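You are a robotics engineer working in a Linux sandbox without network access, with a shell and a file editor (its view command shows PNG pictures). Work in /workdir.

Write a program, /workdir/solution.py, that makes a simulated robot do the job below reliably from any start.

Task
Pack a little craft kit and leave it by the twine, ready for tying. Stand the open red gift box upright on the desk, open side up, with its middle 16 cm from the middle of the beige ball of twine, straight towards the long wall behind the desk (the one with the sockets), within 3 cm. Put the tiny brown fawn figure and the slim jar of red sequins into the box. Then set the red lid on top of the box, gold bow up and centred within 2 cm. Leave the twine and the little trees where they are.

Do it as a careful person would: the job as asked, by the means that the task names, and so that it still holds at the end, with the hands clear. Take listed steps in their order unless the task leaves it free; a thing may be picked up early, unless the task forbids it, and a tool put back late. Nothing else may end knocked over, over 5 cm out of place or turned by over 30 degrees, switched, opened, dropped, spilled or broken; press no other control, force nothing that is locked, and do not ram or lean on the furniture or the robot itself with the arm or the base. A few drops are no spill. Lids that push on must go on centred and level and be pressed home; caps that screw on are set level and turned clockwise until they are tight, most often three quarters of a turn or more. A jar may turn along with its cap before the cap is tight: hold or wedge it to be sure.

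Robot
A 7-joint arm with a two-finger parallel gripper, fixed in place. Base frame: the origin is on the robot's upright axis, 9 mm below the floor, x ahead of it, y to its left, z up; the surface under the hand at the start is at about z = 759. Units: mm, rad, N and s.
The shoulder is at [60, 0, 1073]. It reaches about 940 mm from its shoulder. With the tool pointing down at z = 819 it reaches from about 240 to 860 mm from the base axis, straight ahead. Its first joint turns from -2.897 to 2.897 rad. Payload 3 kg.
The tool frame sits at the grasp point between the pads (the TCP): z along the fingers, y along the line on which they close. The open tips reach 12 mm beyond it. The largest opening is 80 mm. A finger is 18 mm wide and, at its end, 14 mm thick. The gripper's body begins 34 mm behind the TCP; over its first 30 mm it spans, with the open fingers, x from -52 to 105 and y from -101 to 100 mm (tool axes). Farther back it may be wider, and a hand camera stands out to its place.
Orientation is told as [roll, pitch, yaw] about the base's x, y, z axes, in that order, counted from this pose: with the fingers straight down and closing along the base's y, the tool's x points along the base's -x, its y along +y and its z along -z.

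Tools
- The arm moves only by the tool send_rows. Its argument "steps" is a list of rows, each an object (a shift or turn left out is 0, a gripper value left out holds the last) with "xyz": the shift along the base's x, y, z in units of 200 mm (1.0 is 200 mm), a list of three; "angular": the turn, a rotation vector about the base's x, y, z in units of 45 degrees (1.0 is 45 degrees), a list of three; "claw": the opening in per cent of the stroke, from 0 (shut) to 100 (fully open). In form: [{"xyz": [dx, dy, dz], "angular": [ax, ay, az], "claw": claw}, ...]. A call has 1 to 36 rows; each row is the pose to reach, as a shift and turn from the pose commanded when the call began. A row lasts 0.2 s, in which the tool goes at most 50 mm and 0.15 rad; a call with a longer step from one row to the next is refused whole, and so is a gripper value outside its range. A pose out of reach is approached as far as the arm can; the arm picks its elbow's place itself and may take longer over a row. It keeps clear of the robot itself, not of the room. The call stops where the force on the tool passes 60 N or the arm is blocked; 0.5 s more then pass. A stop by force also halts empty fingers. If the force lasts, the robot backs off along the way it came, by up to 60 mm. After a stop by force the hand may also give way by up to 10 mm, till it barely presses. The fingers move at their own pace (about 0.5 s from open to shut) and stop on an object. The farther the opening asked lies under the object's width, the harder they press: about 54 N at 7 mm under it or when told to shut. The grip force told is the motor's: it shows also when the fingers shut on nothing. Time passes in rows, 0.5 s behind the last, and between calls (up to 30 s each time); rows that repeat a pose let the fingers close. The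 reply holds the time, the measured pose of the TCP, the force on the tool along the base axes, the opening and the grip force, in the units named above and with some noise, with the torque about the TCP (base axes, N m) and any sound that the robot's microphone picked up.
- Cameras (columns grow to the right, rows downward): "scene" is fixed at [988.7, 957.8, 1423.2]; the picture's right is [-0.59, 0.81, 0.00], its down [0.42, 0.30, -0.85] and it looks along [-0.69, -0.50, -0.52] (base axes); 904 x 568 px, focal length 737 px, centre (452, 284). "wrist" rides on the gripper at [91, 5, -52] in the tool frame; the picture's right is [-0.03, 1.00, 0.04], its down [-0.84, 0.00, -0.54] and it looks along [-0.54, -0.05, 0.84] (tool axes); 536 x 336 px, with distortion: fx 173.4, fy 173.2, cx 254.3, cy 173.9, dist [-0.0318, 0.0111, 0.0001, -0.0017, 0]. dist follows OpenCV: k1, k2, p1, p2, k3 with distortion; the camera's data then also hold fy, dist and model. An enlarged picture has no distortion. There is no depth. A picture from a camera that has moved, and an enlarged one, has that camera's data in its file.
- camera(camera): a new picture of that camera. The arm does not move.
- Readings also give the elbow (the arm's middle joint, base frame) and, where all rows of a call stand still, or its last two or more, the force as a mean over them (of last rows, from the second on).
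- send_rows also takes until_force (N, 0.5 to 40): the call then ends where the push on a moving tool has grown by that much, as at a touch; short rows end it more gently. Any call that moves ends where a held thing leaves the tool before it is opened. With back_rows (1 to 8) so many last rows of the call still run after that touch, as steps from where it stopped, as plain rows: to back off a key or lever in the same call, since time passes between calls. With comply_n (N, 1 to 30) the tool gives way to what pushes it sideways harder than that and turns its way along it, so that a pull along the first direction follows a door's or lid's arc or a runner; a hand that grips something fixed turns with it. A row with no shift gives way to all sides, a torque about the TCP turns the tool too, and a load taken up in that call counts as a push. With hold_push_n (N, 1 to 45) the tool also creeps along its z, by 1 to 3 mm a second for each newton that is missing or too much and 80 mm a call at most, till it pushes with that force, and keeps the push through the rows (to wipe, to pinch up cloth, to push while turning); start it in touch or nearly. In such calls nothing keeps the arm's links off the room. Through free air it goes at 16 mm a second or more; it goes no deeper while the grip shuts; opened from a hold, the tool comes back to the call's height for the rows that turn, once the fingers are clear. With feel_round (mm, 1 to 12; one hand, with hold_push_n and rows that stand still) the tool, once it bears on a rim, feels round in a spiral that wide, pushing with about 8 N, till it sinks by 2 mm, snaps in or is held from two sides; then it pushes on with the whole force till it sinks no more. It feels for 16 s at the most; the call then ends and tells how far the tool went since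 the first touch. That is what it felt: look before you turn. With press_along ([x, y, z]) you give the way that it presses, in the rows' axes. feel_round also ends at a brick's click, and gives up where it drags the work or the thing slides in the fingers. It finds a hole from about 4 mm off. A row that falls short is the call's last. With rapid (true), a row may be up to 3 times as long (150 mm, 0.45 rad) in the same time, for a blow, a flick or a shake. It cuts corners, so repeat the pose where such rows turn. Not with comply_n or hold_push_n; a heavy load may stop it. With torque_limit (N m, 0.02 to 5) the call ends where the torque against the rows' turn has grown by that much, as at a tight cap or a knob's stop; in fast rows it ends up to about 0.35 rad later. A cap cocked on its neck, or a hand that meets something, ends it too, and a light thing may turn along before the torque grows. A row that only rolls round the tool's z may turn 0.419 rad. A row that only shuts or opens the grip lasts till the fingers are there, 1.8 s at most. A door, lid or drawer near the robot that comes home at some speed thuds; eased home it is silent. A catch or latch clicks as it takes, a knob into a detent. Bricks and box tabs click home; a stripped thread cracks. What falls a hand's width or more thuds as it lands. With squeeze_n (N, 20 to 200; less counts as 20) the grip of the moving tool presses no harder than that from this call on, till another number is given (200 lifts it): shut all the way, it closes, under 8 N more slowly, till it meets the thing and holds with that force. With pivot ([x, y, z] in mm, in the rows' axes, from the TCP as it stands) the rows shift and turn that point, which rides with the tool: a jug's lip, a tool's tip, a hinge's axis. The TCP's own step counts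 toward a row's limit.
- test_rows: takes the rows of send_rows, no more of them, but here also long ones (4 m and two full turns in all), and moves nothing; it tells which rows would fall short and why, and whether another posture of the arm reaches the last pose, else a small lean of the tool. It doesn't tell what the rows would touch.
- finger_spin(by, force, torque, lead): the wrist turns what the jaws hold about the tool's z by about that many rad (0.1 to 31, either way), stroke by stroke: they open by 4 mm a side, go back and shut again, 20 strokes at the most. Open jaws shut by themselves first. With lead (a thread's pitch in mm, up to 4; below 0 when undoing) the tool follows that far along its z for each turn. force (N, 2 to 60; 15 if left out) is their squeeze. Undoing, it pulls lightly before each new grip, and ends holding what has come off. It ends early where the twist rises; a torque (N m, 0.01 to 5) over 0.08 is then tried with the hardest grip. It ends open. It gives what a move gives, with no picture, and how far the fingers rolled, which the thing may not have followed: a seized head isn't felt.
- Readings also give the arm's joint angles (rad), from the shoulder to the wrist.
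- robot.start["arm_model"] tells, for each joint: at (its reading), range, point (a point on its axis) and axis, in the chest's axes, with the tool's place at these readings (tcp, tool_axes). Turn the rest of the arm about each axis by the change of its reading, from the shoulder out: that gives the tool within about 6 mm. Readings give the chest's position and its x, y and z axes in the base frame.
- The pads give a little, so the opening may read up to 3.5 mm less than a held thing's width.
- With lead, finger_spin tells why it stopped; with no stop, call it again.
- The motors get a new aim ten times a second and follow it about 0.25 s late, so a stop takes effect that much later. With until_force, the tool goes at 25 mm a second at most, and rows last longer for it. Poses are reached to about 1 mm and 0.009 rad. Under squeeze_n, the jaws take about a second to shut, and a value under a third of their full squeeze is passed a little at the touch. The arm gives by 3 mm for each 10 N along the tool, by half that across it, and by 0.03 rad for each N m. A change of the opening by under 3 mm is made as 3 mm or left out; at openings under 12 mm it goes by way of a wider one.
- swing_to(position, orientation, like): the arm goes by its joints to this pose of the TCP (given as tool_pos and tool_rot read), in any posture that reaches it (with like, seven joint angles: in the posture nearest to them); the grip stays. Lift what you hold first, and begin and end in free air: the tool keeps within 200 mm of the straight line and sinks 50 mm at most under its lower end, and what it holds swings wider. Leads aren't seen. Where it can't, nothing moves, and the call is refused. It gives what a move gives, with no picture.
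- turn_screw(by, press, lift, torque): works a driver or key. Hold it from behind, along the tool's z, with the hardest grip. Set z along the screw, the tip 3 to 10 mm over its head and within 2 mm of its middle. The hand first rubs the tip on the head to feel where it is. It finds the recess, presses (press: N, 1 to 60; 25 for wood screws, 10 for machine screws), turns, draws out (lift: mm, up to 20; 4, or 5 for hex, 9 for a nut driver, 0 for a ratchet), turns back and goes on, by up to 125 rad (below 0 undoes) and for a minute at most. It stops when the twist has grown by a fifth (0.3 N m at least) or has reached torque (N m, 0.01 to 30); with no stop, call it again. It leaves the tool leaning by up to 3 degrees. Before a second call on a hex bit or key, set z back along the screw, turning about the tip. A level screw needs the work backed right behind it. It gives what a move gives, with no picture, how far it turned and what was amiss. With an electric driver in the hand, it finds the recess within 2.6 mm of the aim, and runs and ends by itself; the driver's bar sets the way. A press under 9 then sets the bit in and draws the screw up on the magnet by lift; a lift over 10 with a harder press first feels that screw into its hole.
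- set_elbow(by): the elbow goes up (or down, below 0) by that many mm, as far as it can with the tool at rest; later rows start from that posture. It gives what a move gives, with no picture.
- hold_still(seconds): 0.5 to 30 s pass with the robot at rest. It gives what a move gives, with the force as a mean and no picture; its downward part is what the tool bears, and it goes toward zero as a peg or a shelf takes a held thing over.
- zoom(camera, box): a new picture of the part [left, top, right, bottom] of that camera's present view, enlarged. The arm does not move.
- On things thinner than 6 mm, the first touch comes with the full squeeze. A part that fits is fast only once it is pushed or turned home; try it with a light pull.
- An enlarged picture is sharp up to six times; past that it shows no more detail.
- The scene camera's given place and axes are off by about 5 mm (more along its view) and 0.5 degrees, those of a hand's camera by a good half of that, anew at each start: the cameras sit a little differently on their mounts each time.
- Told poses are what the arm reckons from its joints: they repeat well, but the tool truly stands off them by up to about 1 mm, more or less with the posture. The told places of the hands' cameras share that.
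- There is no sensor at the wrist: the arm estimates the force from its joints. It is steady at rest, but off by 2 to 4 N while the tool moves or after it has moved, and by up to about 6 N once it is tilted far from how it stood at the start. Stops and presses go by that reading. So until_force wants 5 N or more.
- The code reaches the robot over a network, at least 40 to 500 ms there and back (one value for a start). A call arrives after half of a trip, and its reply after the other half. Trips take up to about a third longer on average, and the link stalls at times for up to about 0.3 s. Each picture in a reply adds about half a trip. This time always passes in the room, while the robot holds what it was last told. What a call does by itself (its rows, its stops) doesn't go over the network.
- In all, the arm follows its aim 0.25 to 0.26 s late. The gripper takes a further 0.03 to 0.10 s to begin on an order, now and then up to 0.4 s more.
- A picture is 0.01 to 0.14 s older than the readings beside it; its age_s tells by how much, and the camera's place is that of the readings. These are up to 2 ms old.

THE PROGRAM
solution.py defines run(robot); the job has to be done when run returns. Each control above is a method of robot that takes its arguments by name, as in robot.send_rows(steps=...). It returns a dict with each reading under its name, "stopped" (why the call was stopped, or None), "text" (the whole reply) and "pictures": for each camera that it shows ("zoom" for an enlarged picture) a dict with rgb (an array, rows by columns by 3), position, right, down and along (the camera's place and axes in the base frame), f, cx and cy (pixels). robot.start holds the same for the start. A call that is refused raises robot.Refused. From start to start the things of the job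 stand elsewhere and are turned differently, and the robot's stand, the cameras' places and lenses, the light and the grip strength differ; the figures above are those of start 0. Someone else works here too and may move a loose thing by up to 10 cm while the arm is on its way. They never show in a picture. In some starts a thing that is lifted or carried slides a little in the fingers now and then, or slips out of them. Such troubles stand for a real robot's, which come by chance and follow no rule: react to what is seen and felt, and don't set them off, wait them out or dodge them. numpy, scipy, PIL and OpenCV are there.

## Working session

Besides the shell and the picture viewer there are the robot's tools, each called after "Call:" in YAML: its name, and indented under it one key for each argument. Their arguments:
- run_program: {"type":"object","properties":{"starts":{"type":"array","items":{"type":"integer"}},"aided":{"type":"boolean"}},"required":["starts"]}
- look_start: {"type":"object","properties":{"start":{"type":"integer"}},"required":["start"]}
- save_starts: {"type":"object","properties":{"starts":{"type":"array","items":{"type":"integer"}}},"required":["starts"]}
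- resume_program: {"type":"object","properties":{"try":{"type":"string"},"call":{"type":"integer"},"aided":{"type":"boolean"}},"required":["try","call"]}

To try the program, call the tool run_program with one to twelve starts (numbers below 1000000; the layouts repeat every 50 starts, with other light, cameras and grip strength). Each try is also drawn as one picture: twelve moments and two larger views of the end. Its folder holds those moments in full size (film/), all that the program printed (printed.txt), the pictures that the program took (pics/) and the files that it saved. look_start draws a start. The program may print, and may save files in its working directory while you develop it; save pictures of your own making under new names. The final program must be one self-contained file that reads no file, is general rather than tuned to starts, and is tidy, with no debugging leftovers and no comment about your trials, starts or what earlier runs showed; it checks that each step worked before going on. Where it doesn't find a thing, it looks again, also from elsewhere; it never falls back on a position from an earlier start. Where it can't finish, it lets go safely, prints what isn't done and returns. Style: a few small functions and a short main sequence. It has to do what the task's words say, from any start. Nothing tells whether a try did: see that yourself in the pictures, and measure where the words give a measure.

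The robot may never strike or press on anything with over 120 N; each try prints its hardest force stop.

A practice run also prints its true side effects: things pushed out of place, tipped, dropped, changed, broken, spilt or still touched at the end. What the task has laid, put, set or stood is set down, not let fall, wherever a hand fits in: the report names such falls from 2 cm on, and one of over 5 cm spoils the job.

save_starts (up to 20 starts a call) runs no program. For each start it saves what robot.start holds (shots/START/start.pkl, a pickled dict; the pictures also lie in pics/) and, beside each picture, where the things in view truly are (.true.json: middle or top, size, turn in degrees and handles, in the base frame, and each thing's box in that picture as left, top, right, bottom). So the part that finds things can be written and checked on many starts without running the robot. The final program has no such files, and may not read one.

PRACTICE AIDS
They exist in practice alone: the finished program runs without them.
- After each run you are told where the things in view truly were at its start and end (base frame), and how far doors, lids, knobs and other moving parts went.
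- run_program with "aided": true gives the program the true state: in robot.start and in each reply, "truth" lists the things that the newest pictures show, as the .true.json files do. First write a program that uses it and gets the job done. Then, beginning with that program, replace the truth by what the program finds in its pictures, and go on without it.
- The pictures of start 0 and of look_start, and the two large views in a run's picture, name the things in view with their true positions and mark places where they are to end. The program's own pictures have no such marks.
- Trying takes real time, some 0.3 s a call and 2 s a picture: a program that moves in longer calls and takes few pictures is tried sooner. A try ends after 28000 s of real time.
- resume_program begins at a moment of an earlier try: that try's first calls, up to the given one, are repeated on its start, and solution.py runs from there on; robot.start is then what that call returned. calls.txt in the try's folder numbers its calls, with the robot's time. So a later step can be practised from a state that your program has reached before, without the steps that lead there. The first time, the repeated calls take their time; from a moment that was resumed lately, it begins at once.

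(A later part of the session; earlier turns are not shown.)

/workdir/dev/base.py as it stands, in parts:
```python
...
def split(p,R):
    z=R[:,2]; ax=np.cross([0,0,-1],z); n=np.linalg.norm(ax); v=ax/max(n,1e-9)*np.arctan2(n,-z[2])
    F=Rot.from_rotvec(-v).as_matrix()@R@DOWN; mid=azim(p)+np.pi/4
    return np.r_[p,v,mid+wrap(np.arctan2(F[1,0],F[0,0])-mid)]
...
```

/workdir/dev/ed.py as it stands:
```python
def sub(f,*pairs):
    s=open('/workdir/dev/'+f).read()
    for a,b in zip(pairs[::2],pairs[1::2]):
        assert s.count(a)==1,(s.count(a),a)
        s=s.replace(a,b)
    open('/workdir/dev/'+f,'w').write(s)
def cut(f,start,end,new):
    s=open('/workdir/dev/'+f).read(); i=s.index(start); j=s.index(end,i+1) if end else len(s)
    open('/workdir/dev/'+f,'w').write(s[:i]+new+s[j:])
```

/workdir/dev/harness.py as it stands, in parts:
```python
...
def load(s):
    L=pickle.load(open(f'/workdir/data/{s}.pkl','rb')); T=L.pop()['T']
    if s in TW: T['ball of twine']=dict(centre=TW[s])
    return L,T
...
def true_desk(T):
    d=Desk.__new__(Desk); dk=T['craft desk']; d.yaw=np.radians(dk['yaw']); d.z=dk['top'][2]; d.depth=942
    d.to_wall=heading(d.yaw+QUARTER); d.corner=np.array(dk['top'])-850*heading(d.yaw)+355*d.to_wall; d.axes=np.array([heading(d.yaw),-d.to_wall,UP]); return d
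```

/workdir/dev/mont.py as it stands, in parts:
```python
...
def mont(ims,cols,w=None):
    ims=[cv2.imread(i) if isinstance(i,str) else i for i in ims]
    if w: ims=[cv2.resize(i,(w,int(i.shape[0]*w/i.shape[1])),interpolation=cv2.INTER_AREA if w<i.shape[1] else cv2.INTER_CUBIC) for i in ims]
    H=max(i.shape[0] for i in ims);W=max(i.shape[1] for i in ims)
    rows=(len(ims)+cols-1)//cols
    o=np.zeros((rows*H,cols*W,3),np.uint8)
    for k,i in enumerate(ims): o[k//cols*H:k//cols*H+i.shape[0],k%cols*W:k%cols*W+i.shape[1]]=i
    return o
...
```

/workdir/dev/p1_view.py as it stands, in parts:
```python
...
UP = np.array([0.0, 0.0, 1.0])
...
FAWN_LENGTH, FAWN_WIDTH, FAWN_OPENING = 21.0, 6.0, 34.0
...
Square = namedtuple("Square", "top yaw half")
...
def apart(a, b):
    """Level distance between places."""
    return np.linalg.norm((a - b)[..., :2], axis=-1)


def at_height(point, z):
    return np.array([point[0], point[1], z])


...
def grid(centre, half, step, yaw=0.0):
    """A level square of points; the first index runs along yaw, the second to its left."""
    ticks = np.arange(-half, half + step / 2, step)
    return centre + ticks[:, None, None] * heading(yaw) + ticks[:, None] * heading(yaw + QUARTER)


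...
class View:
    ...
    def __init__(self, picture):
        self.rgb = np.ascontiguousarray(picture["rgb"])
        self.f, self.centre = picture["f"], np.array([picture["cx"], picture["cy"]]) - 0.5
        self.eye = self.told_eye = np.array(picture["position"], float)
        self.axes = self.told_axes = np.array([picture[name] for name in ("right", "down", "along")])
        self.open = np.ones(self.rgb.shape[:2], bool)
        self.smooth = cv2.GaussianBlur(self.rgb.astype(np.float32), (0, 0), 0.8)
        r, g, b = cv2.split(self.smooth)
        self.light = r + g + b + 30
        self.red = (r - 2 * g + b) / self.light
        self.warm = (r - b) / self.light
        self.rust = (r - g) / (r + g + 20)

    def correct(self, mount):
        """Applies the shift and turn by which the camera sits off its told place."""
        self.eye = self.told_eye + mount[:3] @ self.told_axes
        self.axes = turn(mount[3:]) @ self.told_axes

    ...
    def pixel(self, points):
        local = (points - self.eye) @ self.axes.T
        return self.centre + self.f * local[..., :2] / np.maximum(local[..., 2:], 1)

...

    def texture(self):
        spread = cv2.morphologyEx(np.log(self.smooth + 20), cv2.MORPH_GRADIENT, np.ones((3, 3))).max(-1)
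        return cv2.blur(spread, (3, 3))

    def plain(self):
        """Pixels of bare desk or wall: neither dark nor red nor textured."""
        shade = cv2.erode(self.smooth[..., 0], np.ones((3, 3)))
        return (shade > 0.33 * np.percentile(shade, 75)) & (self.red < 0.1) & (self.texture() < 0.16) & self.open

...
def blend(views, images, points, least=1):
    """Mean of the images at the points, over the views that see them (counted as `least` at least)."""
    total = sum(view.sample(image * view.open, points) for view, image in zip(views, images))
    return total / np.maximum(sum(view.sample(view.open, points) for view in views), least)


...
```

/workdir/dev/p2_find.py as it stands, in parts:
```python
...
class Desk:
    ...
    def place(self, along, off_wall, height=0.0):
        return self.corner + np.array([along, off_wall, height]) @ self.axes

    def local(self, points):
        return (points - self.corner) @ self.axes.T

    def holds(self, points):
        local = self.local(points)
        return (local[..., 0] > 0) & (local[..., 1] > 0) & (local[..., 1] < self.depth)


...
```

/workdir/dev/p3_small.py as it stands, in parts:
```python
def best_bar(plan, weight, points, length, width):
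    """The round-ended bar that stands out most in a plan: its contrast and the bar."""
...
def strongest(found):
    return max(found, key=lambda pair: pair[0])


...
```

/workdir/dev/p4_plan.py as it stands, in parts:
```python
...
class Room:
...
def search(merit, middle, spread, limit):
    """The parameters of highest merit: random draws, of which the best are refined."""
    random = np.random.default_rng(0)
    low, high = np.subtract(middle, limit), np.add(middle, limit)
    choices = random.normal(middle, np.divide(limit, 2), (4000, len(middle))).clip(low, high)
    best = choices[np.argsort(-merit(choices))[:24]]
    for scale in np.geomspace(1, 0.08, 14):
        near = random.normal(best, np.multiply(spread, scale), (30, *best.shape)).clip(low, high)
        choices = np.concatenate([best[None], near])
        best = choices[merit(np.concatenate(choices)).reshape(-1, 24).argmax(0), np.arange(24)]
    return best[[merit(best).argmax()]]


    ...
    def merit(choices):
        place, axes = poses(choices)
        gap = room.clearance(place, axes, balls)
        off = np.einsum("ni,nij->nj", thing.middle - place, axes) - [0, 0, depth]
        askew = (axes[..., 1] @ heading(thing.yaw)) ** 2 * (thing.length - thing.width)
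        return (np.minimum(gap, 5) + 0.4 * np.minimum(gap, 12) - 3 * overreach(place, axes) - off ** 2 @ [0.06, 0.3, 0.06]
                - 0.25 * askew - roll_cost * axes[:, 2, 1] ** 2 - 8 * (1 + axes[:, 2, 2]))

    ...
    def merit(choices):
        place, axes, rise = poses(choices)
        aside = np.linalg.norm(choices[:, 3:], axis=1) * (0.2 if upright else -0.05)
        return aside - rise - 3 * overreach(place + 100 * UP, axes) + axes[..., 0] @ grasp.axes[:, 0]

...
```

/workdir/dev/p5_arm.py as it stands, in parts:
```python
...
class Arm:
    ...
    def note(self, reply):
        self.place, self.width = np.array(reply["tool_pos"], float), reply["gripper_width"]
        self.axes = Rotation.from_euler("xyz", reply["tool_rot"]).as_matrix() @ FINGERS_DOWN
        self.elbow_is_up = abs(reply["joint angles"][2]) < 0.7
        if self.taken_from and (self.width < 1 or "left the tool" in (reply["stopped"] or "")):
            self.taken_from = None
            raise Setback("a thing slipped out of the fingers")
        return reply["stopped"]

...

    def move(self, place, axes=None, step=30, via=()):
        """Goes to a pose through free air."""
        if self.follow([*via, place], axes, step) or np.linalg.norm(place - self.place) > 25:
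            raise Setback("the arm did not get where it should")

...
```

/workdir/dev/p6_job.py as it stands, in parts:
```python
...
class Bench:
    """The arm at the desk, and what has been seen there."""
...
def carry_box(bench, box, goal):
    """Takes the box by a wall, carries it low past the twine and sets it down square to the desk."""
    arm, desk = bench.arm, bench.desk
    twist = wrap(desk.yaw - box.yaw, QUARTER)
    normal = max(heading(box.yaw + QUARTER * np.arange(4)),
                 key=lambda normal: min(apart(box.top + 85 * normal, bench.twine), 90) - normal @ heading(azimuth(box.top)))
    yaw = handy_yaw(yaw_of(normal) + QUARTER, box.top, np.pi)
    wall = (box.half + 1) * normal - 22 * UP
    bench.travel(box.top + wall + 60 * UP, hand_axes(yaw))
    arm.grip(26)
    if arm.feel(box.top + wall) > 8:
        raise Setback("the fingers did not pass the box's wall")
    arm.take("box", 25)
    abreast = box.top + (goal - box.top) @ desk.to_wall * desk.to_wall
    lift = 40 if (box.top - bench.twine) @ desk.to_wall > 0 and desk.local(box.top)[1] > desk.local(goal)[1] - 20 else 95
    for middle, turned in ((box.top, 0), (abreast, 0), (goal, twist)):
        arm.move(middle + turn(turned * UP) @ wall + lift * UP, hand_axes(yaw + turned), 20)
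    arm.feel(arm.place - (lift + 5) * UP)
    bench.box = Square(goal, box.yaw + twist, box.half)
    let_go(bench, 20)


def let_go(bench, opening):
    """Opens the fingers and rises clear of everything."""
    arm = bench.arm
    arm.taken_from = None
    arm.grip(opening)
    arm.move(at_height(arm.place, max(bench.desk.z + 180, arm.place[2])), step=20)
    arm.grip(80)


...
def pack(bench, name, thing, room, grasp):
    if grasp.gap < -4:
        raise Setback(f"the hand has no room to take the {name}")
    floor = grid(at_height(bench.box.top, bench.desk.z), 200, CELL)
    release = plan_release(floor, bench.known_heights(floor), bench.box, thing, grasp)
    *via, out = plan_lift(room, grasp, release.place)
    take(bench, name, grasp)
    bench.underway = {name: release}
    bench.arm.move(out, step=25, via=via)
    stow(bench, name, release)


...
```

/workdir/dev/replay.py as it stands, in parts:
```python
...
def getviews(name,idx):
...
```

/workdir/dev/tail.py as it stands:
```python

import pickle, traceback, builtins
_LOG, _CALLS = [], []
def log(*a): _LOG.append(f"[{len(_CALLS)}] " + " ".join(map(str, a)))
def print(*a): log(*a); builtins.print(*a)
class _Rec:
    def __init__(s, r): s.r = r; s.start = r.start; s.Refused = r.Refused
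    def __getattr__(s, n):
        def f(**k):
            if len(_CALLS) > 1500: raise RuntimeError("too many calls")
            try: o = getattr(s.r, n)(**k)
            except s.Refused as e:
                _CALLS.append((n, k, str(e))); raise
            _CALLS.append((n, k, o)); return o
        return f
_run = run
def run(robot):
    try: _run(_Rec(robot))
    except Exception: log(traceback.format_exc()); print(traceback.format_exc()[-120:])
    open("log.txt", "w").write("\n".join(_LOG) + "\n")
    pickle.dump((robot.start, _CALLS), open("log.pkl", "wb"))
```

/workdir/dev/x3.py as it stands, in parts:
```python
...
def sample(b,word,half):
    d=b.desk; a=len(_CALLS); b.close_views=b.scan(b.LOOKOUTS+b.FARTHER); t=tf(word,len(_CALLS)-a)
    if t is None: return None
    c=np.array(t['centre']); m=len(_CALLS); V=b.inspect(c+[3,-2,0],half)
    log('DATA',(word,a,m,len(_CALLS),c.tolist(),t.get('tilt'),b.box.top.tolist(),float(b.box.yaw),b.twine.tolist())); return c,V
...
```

```bash
cd /workdir/dev; tail -3 ../runs/028_start12/calls.txt | cut -c1-250; tail -3 ../runs/028_start10/calls.txt | cut -c1-250; cat ../runs/028_start12/printed.txt; grep -h "left the tool" ../runs/02*/calls.txt | cut -c1-300 | head -5; cat > c2.py <<'E'
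import pickle,glob
for d in sorted(glob.glob('/workdir/runs/02*/log.pkl')):
    st,C=pickle.load(open(d,'rb'))
    for i,(n,k,o) in enumerate(C):
        if not isinstance(o,str) and 'left the tool' in (o.get('stopped') or ''):
            W=lambda cs:[c[2]['gripper_width'] for c in cs if not isinstance(c[2],str) and 'gripper_width' in c[2]]
            print(d[14:-8],i+1,n,'claw' in str(k),W(C[i-3:i]),o['gripper_width'],o['grasp_force'],W(C[i+1:i+3]),o['stopped'][:140])
E
python3 c2.py
```

```text
276 382.3 s zoom
277 384.0 s send_rows
278 384.4 s zoom
409 608.6 s zoom
410 610.3 s send_rows
411 610.5 s zoom
021_start7 64 send_rows False [3.0, 3.0, 3.0] 0.0 43.7 [13.9, 13.9] stopped in row 6: the held thing left the tool; the commanded pose is now the measured one
021_start7 180 swing_to False [19.1, 19.1, 19.1] 4.3 0.0 [0.0] the held thing left the tool; the commanded pose is now the measured one
022_start14 168 swing_to False [15.8] 0.0 0.0 [13.9, 13.9] the held thing left the tool; the commanded pose is now the measured one
023_start5 148 send_rows False [15.8, 15.8, 15.8] 0.0 0.1 [34.0, 34.0] stopped in row 4: the held thing left the tool; the commanded pose is now the measured one
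023_start5 230 send_rows True [33.0, 33.0, 33.0] 0.0 30.6 [34.0, 34.0] stopped in row 2: the held thing left the tool; the commanded pose is now the measured one
026_start15 262 send_rows False [45.2, 45.2, 27.4] 7.2 0.1 [21.0, 21.0] stopped in row 5: the held thing left the tool; the commanded pose is now the measured one
026_start8 186 send_rows False [45.6, 45.6, 27.6] 19.6 0.1 [33.4, 33.4] stopped in row 4: the held thing left the tool; the commanded pose is now the measured one
028_start17 212 send_rows True [35.0, 35.0, 35.0] 5.3 43.9 [5.7, 5.7] stopped in row 1: the held thing left the tool; the commanded pose is now the measured one
```

```bash
free -m; cat /sys/fs/cgroup/memory.max /sys/fs/cgroup/memory.peak /sys/fs/cgroup/memory.events 2>/dev/null; dmesg 2>/dev/null | grep -i -E "oom|killed" | tail -4 | cut -c1-250; df -h /workdir /tmp | cat
```

```text
               total        used        free      shared  buff/cache   available
Mem:            3983         312        2569          13        1329        3671
Swap:              0           0           0
Filesystem      Size  Used Avail Use% Mounted on
/dev/vda        252G  5.7G   76G   7% /
/dev/vda        252G  5.7G   76G   7% /
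```

```bash
cd /workdir/dev; cat > /tmp/e.py <<'E'
from ed import *
cut('p1_view.py','        self.smooth = cv2.GaussianBlur','    def correct(','\n')
sub('p1_view.py','''    def texture(self):
        spread = cv2.morphologyEx(np.log(self.smooth + 20), cv2.MORPH_GRADIENT, np.ones((3, 3))).max(-1)
''','''    def channels(self):
        return cv2.split(cv2.GaussianBlur(self.rgb.astype(np.float32), (0, 0), 0.8))

    @property
    def light(self):
        return sum(self.channels()) + 30

    @property
    def red(self):
        r, g, b = self.channels()
        return (r - 2 * g + b) / (r + g + b + 30)

    @property
    def warm(self):
        r, g, b = self.channels()
        return (r - b) / (r + g + b + 30)

    @property
    def rust(self):
        r, g, _ = self.channels()
        return (r - g) / (r + g + 20)

    def texture(self):
        spread = cv2.morphologyEx(np.log(cv2.merge(self.channels()) + 20), cv2.MORPH_GRADIENT, np.ones((3, 3))).max(-1)
''','self.smooth[..., 0]','self.channels()[0]','r, g, b = cv2.split(self.smooth)','r, g, b = self.channels()')
sub('p4_plan.py','best = choices[np.argsort(-merit(choices))[:24]]','best = choices[np.argsort(-np.concatenate([merit(batch) for batch in np.split(choices, 20)]))[:24]]',
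'merit(np.concatenate(choices)).reshape(-1, 24).argmax(0)','np.argmax([merit(batch) for batch in choices], 0)')
sub('p5_arm.py','''        if self.taken_from and (self.width < 1 or "left the tool" in (reply["stopped"] or "")):
''','''        slipped = "left the tool" in (reply["stopped"] or "") and reply["grasp_force"] < 5
        if self.taken_from and (slipped or self.width < 1):
''','axes=None, step=30, via=()','axes=None, step=22, via=()')
E
PYTHONPATH=$PYTHONPATH:. python3 /tmp/e.py; sed -i 's/, step=25//; s/, step=20//; s/hand_axes(yaw + turned), 20)/hand_axes(yaw + turned))/' p6_job.py; grep -n "step=" p6_job.py
sed -i 's|    open("log.txt", "w")|    import resource, time; log("rss", resource.getrusage(0).ru_maxrss // 1024, "cpu", round(time.process_time()))\n    open("log.txt", "w")|' tail.py
cat > mkset.py <<'E'
from replay import *
import re,os
S=[]
def slim(V): return V
for d in sorted(glob.glob('/workdir/runs/0*/log.txt')):
    name=d.split('/')[-2]
    for l in open(d):
        if 'DATA' in l:
            word,a,m,e,c,tilt,bt,by,tw=eval(l.split('DATA')[1])
            if c[2]<700: continue
            if S and S[-1]['name']==name and apart(S[-1]['c'],np.array(c))<5: continue
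            S.append(dict(name=name,word=word,scan=(a+1,m+1),close=(m+1,e+1),c=np.array(c),tilt=tilt,box=Square(np.array(bt),by,64),tw=np.array(tw)))
def add(name,scan,close,loc):
    s=int(name.split('start')[1]); L,T=load(s); d=true_desk(T); t=open(f'/workdir/runs/{name}/log.txt').read()
    g=lambda w:np.array(list(map(float,re.findall(w+r' \[(.*?)\]',t)[-1].split())))
    S.append(dict(name=name,word='fawn',scan=scan,close=close,c=d.place(*loc),tilt=90*(loc[2]<10),box=Square(g(r'\] box'),d.yaw,64),tw=g('twine')))
add('027_start15',(144,182),(182,188),(284,35,15))
add('027_start15',(220,253),(265,272),(262,68,4))
add('027_start8',(224,255),(266,273),(252,15,4))
add('027_start8',(302,333),(348,355),(203,36,4))
add('027_start8',(384,415),(426,433),(165,67,4))
for x in S:
    L,T=load(int(x['name'].split('start')[1])%50); x['desk']=true_desk(T).__dict__
    x['V']=[v.__dict__ for v in getviews(x['name'],range(*x['scan']))]; x['C']=[v.__dict__ for v in getviews(x['name'],range(*x['close']))]
    if len(x['V'])<30: x['V']=x['V'][-16:]
    x['box']=tuple(x['box'])
    print(x['name'],x['word'],true_desk(T).local(x['c']).round(),x['tilt'],len(x['V']),len(x['C']))
pickle.dump(S,open('/workdir/data/set.pkl','wb'))
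cv2.imwrite('/tmp/a.png',mont([np.ascontiguousarray(x['C'][-1]['rgb'][...,::-1]) for x in S],5,320))
E
OMP_NUM_THREADS=1 python3 mkset.py
```

```text
52:        short = self.arm.feel(spot - 4 * UP, step=4)
391:        arm.move(at_height(arm.place, max(arm.place[2], place[2] + 140)), step=15)
028_start11 fawn [ 27. 235.  14.] 0 30 3
028_start11 fawn [ 59. 496.  14.] 0 30 2
028_start11 fawn [208. 346.   8.] 90 30 2
028_start11 sequin [175. 511.  15.] 90 30 2
028_start16 fawn [23. 96. 14.] 0 30 3
028_start16 fawn [ 98. 538.   4.] 90 30 2
028_start16 fawn [253. 254.  14.] 96 30 3
028_start16 sequin [201. 501.  16.] 90 30 2
028_start17 fawn [325. 102.  13.] 0 30 3
028_start17 fawn [206. 647.   4.] 92 30 2
028_start17 fawn [227. 568.   4.] 92 30 2
028_start17 sequin [209. 458.  15.] 90 30 2
028_start9 fawn [229.  38.  14.] 0 30 3
028_start9 sequin [225. 457.  42.] 34 30 2
027_start15 fawn [284.  35.  15.] 0 16 4
027_start15 fawn [262.  68.   4.] 90 16 3
027_start8 fawn [252.  15.   4.] 90 15 3
027_start8 fawn [203.  36.   4.] 90 15 3
027_start8 fawn [165.  67.   4.] 90 15 3
```

View /tmp/a.png

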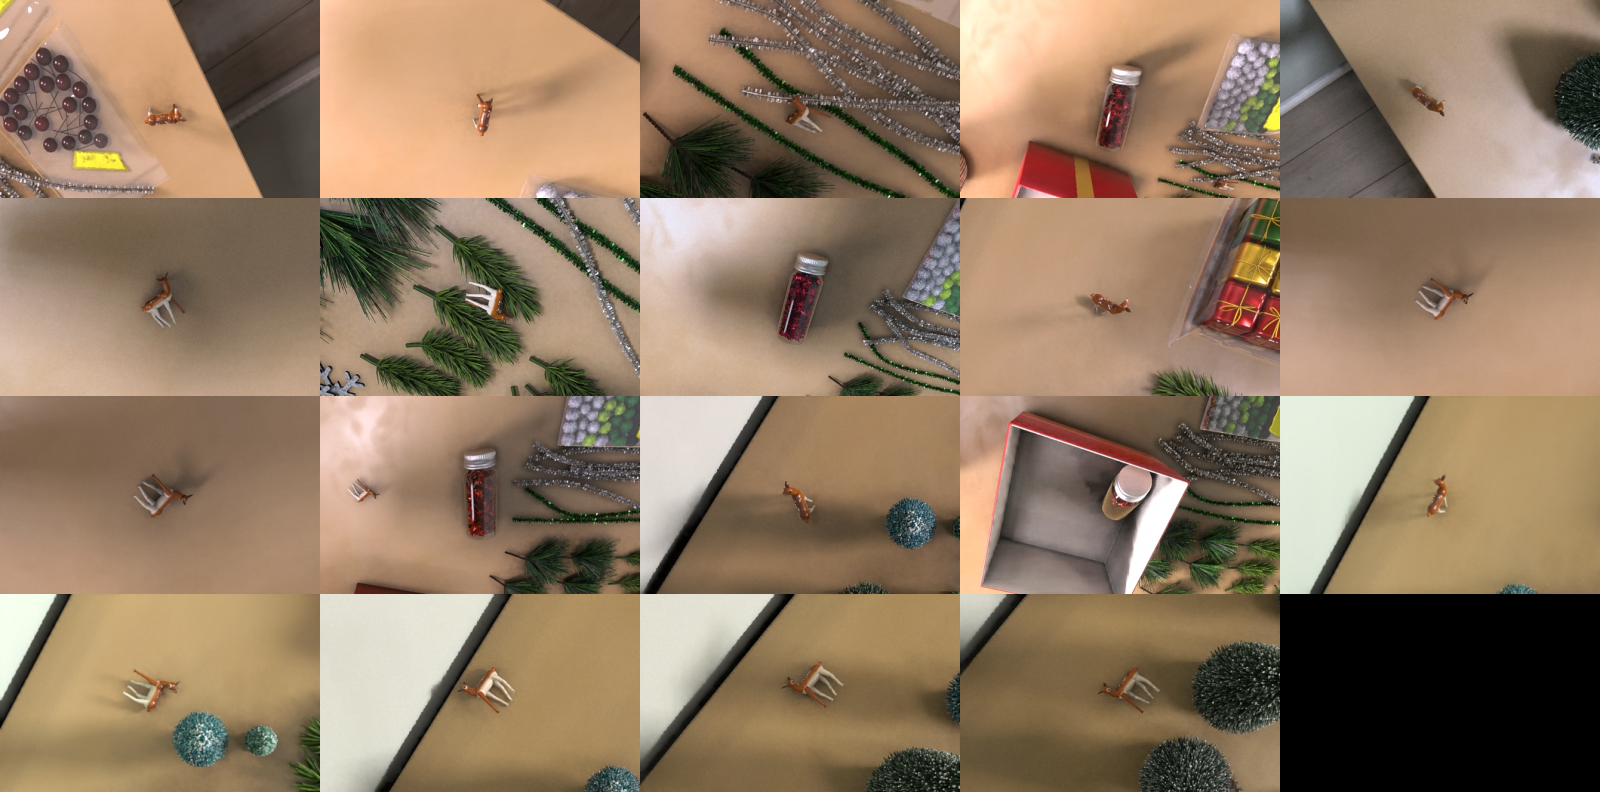

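```bash
cd /workdir/dev; cat > t7.py <<'E'
from replay import *
import re
def mk(cls,d): o=cls.__new__(cls); o.__dict__=d; return o
S=pickle.load(open('/workdir/data/set.pkl','rb'))
for x in S: x['V']=[mk(View,v) for v in x['V']]; x['C']=[mk(View,v) for v in x['C']][-3:]; x['desk']=mk(Desk,x['desk']); x['box']=Square(*x['box'])
def evaluate(word,spot):
    for x in S:
        if x['word']!=word or x['tilt']==34: continue
        d=x['desk']; floor=grid(d.place(300,d.depth/2),d.depth/2+8,2,d.yaw)
        looks=Bench.LOOKOUTS+(Bench.FARTHER if len(x['V'])>20 else [])
        al=np.any([apart(floor,d.place(*l))<165 for l in looks],0)&d.holds(floor-5*d.to_wall)&(apart(floor,x['box'].top)>60)&(apart(floor,x['tw'])>45)
        P=grid(at_height(x['c'],d.z),60,2); q,f=spot(x['V'],P,apart(P,x['c'])<15); al&=apart(floor,x['c'])>45
        t=time.time(); q2,f2=spot(x['V'],floor,al); t=time.time()-t
        P=grid(at_height(x['c'],d.z),25+f.length/2,0.7); q3,f3=spot(x['C'],P,apart(P,x['c'])<20)
        print(x['name'][4:],d.local(x['c']).round(),'rough %.2f decoy %.2f'%(q,q2),d.local(f2.middle).round(),'close %.2f'%q3,(f3.middle-x['c']).round(),'%.0f %.1fs'%(np.degrees(f3.yaw),t))
def decoys(spot,length):
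    for name in ['027_start15','027_start8','028_start9','028_start11','028_start16','028_start17']:
        L,T=load(int(name.split('start')[1])); d=true_desk(T); seen=[]; out=[]
        C=[(int(a),np.array(list(map(float,b.split()))),float(l)) for a,b,l in re.findall(r'\[(\d+)\] cand.*\[(.*)\] \S+ (\S+)',open(f'/workdir/runs/{name}/log.txt').read())]
        C=[c for k,c in enumerate(C) if c[2]==length and not any(apart(c[1],e[1])<15 for e in C[:k])]
        V=getviews(name,[i for c in C for i in range(c[0]-8,c[0]+1)])
        for i,p,l in C:
            W=[v for v in V if v.i<=i][-(2 if p[1]>280 else 3):]; P=grid(d.place(*p[:2]),25+l/2,0.7)
            out.append('%d,%d:%.2f'%(*p[:2],spot(W,P,apart(P,d.place(*p))<20)[0]))
        print(name,*out)
if __name__=='__main__':
    for a in sys.argv[2:]: exec(open(a).read())
    if sys.argv[1]=='f': evaluate('fawn',spot_fawn); decoys(spot_fawn,21)
    if sys.argv[1]=='j': evaluate('sequin',spot_jar); decoys(spot_jar,60)
E
cat > /tmp/f.py <<'E'
def ramp(x,a,b): return np.clip((x-a)/(b-a),0,1)
def tint(v):
    r,g,b=np.log(np.array(v.channels())+8); u,w=r-g,g-b
    wood=v.open&(u+w>0.25)&(w>0.5*u)&(u>0)
    return (u-np.median(u[wood]),w-np.median(w[wood])) if wood.any() else (u-0.15,w-0.3)
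def tawny(v):
    u,w=tint(v)
    gaudy=(u-w>0.62)&(u>0.35)|(u>0.6)|((w-2*u>0.35)&(w>0.35))
    return ramp(u,0.06,0.17)*ramp(w,-0.2,-0.06)*(1-ramp(cv2.blur(gaudy.astype(np.float32),(9,9)),0.03,0.12))
def best2(views,images,points):
    return np.sort([v.sample(i*v.open,points) for v,i in zip(views,images)],0)[-2:].mean(0)
def spot_fawn(views,floor,allowed):
    T=[tawny(v) for v in views]
    return strongest(best_bar(best2(views,T,points),allowed,points,FAWN_LENGTH,FAWN_WIDTH) for points in (floor+h*UP for h in (4,15,25)))
E
OMP_NUM_THREADS=1 python3 t7.py f > /tmp/o1 & OMP_NUM_THREADS=1 python3 t7.py f /tmp/f.py > /tmp/o2; wait; cat /tmp/o1 /tmp/o2
```

```text
start11 [ 27. 235.  14.] rough 0.63 decoy 0.19 [215. 486.  25.] close 0.41 [  2.   4. -10.] 17 2.9s
start11 [ 59. 496.  14.] rough 0.37 decoy 0.18 [215. 490.  25.] close 0.66 [0. 2. 1.] 69 2.8s
start11 [208. 346.   8.] rough 0.20 decoy 0.17 [215. 482.  25.] close 0.42 [-0. -3. -4.] 138 2.9s
start16 [23. 96. 14.] rough 0.40 decoy 0.14 [155. 130.   4.] close 0.63 [-1.  3.  1.] 109 2.9s
start16 [ 98. 538.   4.] rough 0.33 decoy 0.14 [197. 776.  25.] close 0.53 [-0. -5.  0.] 172 2.9s
start16 [253. 254.  14.] rough 0.22 decoy 0.15 [197. 120.   4.] close 0.46 [-3.  3.  1.] 40 3.1s
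start17 [325. 102.  13.] rough 0.45 decoy 0.13 [ 71. 752.  25.] close 0.60 [2. 2. 2.] 92 3.0s
start17 [206. 647.   4.] rough 0.31 decoy 0.14 [ 71. 752.  25.] close 0.45 [-3.  4.  0.] 57 3.0s
start17 [227. 568.   4.] rough 0.29 decoy 0.13 [ 69. 754.  25.] close 0.45 [-3.  2.  0.] 57 3.0s
start9 [229.  38.  14.] rough 0.38 decoy 0.21 [387. 146.  25.] close 0.65 [ 2. -2.  1.] 63 2.9s
start15 [284.  35.  15.] rough 0.21 decoy 0.14 [509. 378.   4.] close 0.61 [-1.  2.  0.] 52 2.0s
start15 [262.  68.   4.] rough 0.14 decoy 0.17 [511. 378.   4.] close 0.32 [-0.  0.  0.] 40 1.9s
start8 [252.  15.   4.] rough 0.25 decoy 0.34 [391. 144.  25.] close 0.47 [-2.  4.  0.] 138 1.9s
start8 [203.  36.   4.] rough 0.22 decoy 0.31 [389. 144.  25.] close 0.46 [-3.  4.  0.] 143 1.9s
start8 [165.  67.   4.] rough 0.25 decoy 0.30 [403. 458.   4.] close 0.46 [-5. -1.  0.] 149 1.9s
027_start15 284,35:0.61 517,361:0.05 381,402:0.10 383,453:0.17 262,70:0.32 396,146:0.31 339,764:0.17 388,909:0.03 376,498:0.10 490,596:0.28 430,628:0.05 387,211:0.08 454,867:0.03 376,514:0.08 275,945:0.07
027_start8 286,41:0.68 393,147:0.28 109,288:0.35 252,15:0.47 243,460:0.05 203,36:0.46 165,67:0.46
028_start9
028_start11
028_start16
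028_start17
start11 [ 27. 235.  14.] rough 0.73 decoy 0.65 [371. 470.  15.] close 0.41 [  2.   4. -10.] 17 2.1s
start11 [ 59. 496.  14.] rough 0.68 decoy 0.63 [371. 472.  15.] close 0.66 [0. 2. 1.] 69 2.0s
start11 [208. 346.   8.] rough 0.64 decoy 0.61 [235. 476.  15.] close 0.43 [-0. -3. -4.] 138 2.0s
start16 [23. 96. 14.] rough 0.78 decoy 0.58 [523. 428.   4.] close 0.80 [-1.  2.  1.] 109 2.0s
start16 [ 98. 538.   4.] rough 0.70 decoy 0.59 [423. 416.  15.] close 0.53 [-0. -5.  0.] 172 2.0s
start16 [253. 254.  14.] rough 0.72 decoy 0.59 [521. 428.   4.] close 0.58 [-2.  4.  1.] 40 2.0s
start17 [325. 102.  13.] rough 0.73 decoy 0.71 [329. 456.  15.] close 0.74 [2. 2. 2.] 92 2.0s
start17 [206. 647.   4.] rough 0.75 decoy 0.72 [329. 456.  15.] close 0.46 [-3.  4.  0.] 57 2.0s
start17 [227. 568.   4.] rough 0.67 decoy 0.72 [329. 458.  15.] close 0.46 [-3.  2.  0.] 57 2.0s
start9 [229.  38.  14.] rough 0.77 decoy 0.69 [189. 540.   4.] close 0.80 [ 2. -2.  1.] 63 2.0s
start15 [284.  35.  15.] rough 0.57 decoy 0.67 [483. 396.  15.] close 0.74 [-1.  2.  0.] 52 1.5s
start15 [262.  68.   4.] rough 0.51 decoy 0.68 [485. 396.  15.] close 0.47 [-0.  0.  0.] 40 1.5s
start8 [252.  15.   4.] rough 0.66 decoy 0.61 [351. 454.  25.] close 0.59 [-2.  4.  0.] 138 1.5s
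start8 [203.  36.   4.] rough 0.62 decoy 0.64 [251. 572.   4.] close 0.58 [-3.  4.  0.] 143 1.5s
start8 [165.  67.   4.] rough 0.65 decoy 0.63 [401. 458.   4.] close 0.57 [-5. -1.  0.] 149 1.4s
027_start15 284,35:0.74 517,361:0.00 381,402:0.84 383,453:0.81 262,70:0.47 396,146:0.24 339,764:0.00 388,909:0.37 376,498:0.68 490,596:0.26 430,628:0.06 387,211:0.05 454,867:0.05 376,514:0.63 275,945:0.07
027_start8 286,41:0.74 393,147:0.16 109,288:0.20 252,15:0.59 243,460:0.54 203,36:0.58 165,67:0.57
028_start9
028_start11
028_start16
028_start17
```

```bash
cd /workdir/dev; cat > t8.py <<'E'
from t7 import *
exec(open('/tmp/f.py').read())
def near(x,loc,k=0):
    p=x['desk'].place(*loc); V=[v for v in x['V'] if (np.abs(v.pixel(p)-[268,168])<[250,160]).all()]
    return sorted(V,key=lambda v:-v.f/np.linalg.norm(v.eye-p))[k]
V=S[0]['C']+[near(S[0],(371,470)),near(S[8],(329,456)),near(S[15],(485,396),1)]
ims=[]
for v in V:
    u,w=tint(v); ims+=[v.rgb[...,::-1],np.dstack([128+200*w,128+0*u,128+200*u]).clip(0,255).astype(np.uint8),np.dstack([tawny(v)*255]*3).astype(np.uint8)]
cv2.imwrite('/tmp/a.png',mont([np.ascontiguousarray(i) for i in ims],3,400))
E
OMP_NUM_THREADS=1 python3 t8.py
```

```text
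(no output)
```

View /tmp/a.png

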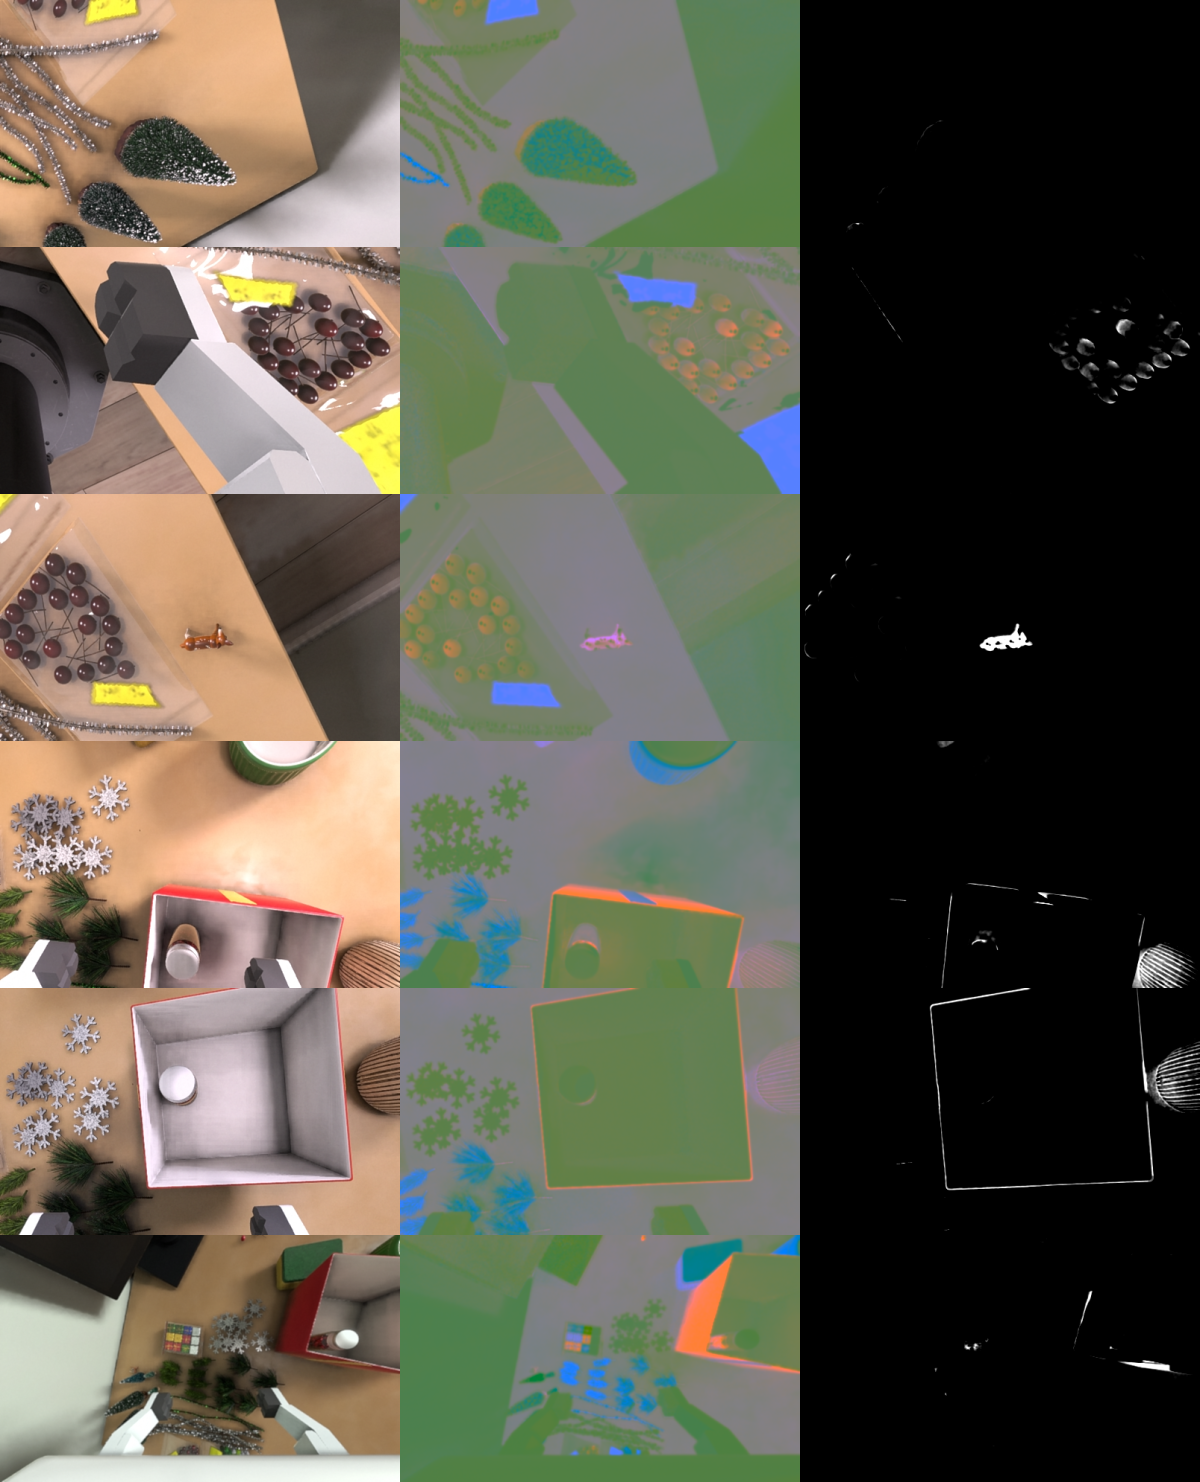

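```bash
cd /workdir/dev; cat > /tmp/f.py <<'E'
def ramp(x,a,b): return np.clip((x-a)/(b-a),0,1)
def tint(v):
    r,g,b=np.log(np.array(v.channels())+8); u,w=r-g,g-b
    wood=v.open&(u+w>0.25)&(w>0.5*u)&(u>0)
    return (u-np.median(u[wood]),w-np.median(w[wood])) if wood.any() else (u-0.15,w-0.3)
def tawny(v):
    u,w=tint(v)
    n,lab,st,_=cv2.connectedComponentsWithStats(cv2.dilate((u>0.13).astype(np.uint8),np.ones((5,5))))
    large=st[:,2:4].max(1)>0.2*v.f; large[0]=False
    return ramp(u,0.07,0.18)*ramp(w,-0.2,-0.06)*~large[lab]*(cv2.dilate(u,np.ones((7,7)))<0.6)
def best2(views,images,points):
    return np.sort([v.sample(i*v.open,points) for v,i in zip(views,images)],0)[-2:].mean(0)
def spot_fawn(views,floor,allowed):
    T=[tawny(v) for v in views]
    return strongest(best_bar(best2(views,T,points),allowed,points,FAWN_LENGTH,FAWN_WIDTH) for points in (floor+h*UP for h in (4,15,25)))
E
cat > /tmp/g.py <<'E'
def best2(views,images,points): return blend(views,images,points,2)
E
OMP_NUM_THREADS=1 python3 t7.py f /tmp/f.py > /tmp/o1 & OMP_NUM_THREADS=1 python3 t7.py f /tmp/f.py /tmp/g.py > /tmp/o2; wait; cat /tmp/o1 /tmp/o2 | grep -v 028_
```

```text
start11 [ 27. 235.  14.] rough 0.76 decoy 0.53 [ 89. 152.   4.] close 0.41 [  2.   4. -10.] 17 2.2s
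start11 [ 59. 496.  14.] rough 0.64 decoy 0.49 [ 89. 152.   4.] close 0.65 [0. 2. 1.] 69 2.1s
start11 [208. 346.   8.] rough 0.64 decoy 0.54 [ 89. 152.   4.] close 0.42 [-0. -3. -4.] 138 2.1s
start16 [23. 96. 14.] rough 0.78 decoy 0.52 [199. 114.   4.] close 0.79 [-1.  2.  1.] 109 2.1s
start16 [ 98. 538.   4.] rough 0.68 decoy 0.46 [199. 116.   4.] close 0.52 [-0. -5.  0.] 172 2.1s
start16 [253. 254.  14.] rough 0.76 decoy 0.59 [199. 116.   4.] close 0.65 [-3.  3.  1.] 40 2.0s
start17 [325. 102.  13.] rough 0.72 decoy 0.69 [425. 436.   4.] close 0.74 [2. 2. 2.] 92 2.0s
start17 [206. 647.   4.] rough 0.74 decoy 0.71 [423. 446.  15.] close 0.45 [-3.  4.  0.] 57 2.0s
start17 [227. 568.   4.] rough 0.65 decoy 0.71 [423. 446.  15.] close 0.45 [-3.  2.  0.] 57 2.1s
start9 [229.  38.  14.] rough 0.76 decoy 0.57 [107. 142.   4.] close 0.79 [ 2. -2.  1.] 63 2.1s
start15 [284.  35.  15.] rough 0.52 decoy 0.26 [409. 154.   4.] close 0.73 [-1.  2.  0.] 52 1.5s
start15 [262.  68.   4.] rough 0.46 decoy 0.26 [203. 112.   4.] close 0.45 [-0.  0.  0.] 40 1.5s
start8 [252.  15.   4.] rough 0.63 decoy 0.39 [199. 112.   4.] close 0.58 [-2.  4.  0.] 138 1.5s
start8 [203.  36.   4.] rough 0.59 decoy 0.39 [203. 112.   4.] close 0.57 [-3.  4.  0.] 143 1.5s
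start8 [165.  67.   4.] rough 0.63 decoy 0.42 [199. 112.   4.] close 0.56 [-5. -1.  0.] 149 1.5s
027_start15 284,35:0.73 517,361:0.00 381,402:0.00 383,453:0.00 262,70:0.45 396,146:0.05 339,764:0.00 388,909:0.15 376,498:0.00 490,596:0.04 430,628:0.05 387,211:0.12 454,867:0.00 376,514:0.02 275,945:0.05
027_start8 286,41:0.73 393,147:0.13 109,288:0.13 252,15:0.58 243,460:0.00 203,36:0.57 165,67:0.56
start11 [ 27. 235.  14.] rough 0.54 decoy 0.12 [ 89. 152.   4.] close 0.41 [  2.   4. -10.] 17 2.9s
start11 [ 59. 496.  14.] rough 0.35 decoy 0.11 [ 89. 152.   4.] close 0.65 [0. 2. 1.] 69 2.9s
start11 [208. 346.   8.] rough 0.19 decoy 0.15 [ 59. 760.  25.] close 0.42 [-0. -3. -4.] 138 3.1s
start16 [23. 96. 14.] rough 0.40 decoy 0.14 [155. 130.   4.] close 0.62 [-1.  3.  1.] 109 3.0s
start16 [ 98. 538.   4.] rough 0.33 decoy 0.13 [195. 120.   4.] close 0.52 [-0. -5.  0.] 172 3.0s
start16 [253. 254.  14.] rough 0.21 decoy 0.16 [197. 120.   4.] close 0.45 [-3.  3.  1.] 40 2.9s
start17 [325. 102.  13.] rough 0.44 decoy 0.13 [425. 436.   4.] close 0.60 [2. 2. 2.] 92 2.7s
start17 [206. 647.   4.] rough 0.31 decoy 0.13 [423. 446.  15.] close 0.45 [-3.  4.  0.] 57 2.7s
start17 [227. 568.   4.] rough 0.28 decoy 0.13 [423. 446.  15.] close 0.45 [-3.  2.  0.] 57 2.8s
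start9 [229.  38.  14.] rough 0.37 decoy 0.16 [107. 142.   4.] close 0.64 [ 2. -2.  1.] 63 2.6s
start15 [284.  35.  15.] rough 0.18 decoy 0.07 [409. 154.   4.] close 0.56 [-1.  2.  0.] 52 1.8s
start15 [262.  68.   4.] rough 0.12 decoy 0.06 [407. 154.   4.] close 0.32 [-0.  0.  0.] 40 1.9s
start8 [252.  15.   4.] rough 0.24 decoy 0.10 [ 93. 144.   4.] close 0.47 [-2.  4.  0.] 138 1.9s
start8 [203.  36.   4.] rough 0.22 decoy 0.09 [ 91. 142.   4.] close 0.46 [-3.  4.  0.] 143 2.0s
start8 [165.  67.   4.] rough 0.25 decoy 0.12 [515. 376.  25.] close 0.46 [-5. -1.  0.] 149 1.8s
027_start15 284,35:0.56 517,361:0.00 381,402:0.00 383,453:0.00 262,70:0.32 396,146:0.03 339,764:0.00 388,909:0.15 376,498:0.00 490,596:0.04 430,628:0.05 387,211:0.08 454,867:0.00 376,514:0.02 275,945:0.05
027_start8 286,41:0.61 393,147:0.11 109,288:0.13 252,15:0.47 243,460:0.00 203,36:0.46 165,67:0.46
```

```bash
cd /workdir/dev; cat > t8.py <<'E'
from t7 import *
exec(open('/tmp/f.py').read())
ims=[]
def crops(x,p,n=2):
    V=sorted(x['V'],key=lambda v:-v.sample(tawny(v)*v.open,grid(p,10,1)).mean()*(v.f>200))[:n]
    for v in V:
        P=grid(p,30,0.4); u,w=tint(v); m=v.sample(tawny(v),P)>0.5; L=np.log(v.light); L=v.sample(L-np.median(L),P)
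        if m.any(): print(x['name'][4:],x['desk'].local(p).round(),'u',np.percentile(v.sample(u,P)[m],[50,90]),'w',np.percentile(v.sample(w,P)[m],[20,50,90]),'L %.2f'%np.median(L[m]))
        ims.append(np.dstack([v.sample(v.rgb[...,k],P) for k in (2,1,0)]).astype(np.uint8))
for k,loc in [(0,(89,152,4)),(4,(199,116,4)),(4,(155,130,4)),(12,(107,142,4)),(8,(425,436,4)),(2,(59,760,25))]: crops(S[k],S[k]['desk'].place(*loc),1)
for k in (2,5,6,9,12,14,15,16,17): crops(S[k],S[k]['c'],1)
cv2.imwrite('/tmp/a.png',mont(ims,8,180))
E
OMP_NUM_THREADS=1 python3 t8.py
```

```text
start11 [ 89. 152.   4.] u [0.16 0.18] w [-0.09 -0.05  0.04] L -0.84
start16 [199. 116.   4.] u [0.14 0.15] w [-0.08 -0.07 -0.05] L -1.04
start16 [155. 130.   4.] u [0.16 0.19] w [-0.09 -0.04  0.1 ] L -1.22
start9 [107. 142.   4.] u [0.16 0.19] w [-0.1  -0.09 -0.05] L -0.34
start17 [425. 436.   4.] u [0.3  0.45] w [0.04 0.14 0.23] L -1.04
start11 [ 59. 760.  25.] u [0.14 0.16] w [0.79 0.87 1.  ] L -0.67
start11 [208. 346.   8.] u [0.18 0.26] w [0.   0.05 0.13] L -0.43
start16 [ 98. 538.   4.] u [0.26 0.34] w [0.08 0.15 0.31] L -0.87
start16 [253. 254.  14.] u [0.21 0.29] w [0.16 0.24 0.33] L -0.46
start17 [206. 647.   4.] u [0.19 0.27] w [0.05 0.11 0.18] L -0.69
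start9 [229.  38.  14.] u [0.22 0.33] w [0.   0.08 0.25] L -0.46
start15 [284.  35.  15.] u [0.2  0.28] w [-0.05  0.03  0.13] L -0.17
start15 [262.  68.   4.] u [0.18 0.24] w [-0.02  0.03  0.1 ] L -0.14
start8 [252.  15.   4.] u [0.2  0.31] w [-0.    0.04  0.11] L -0.25
start8 [203.  36.   4.] u [0.22 0.32] w [0.03 0.08 0.16] L -0.35
```

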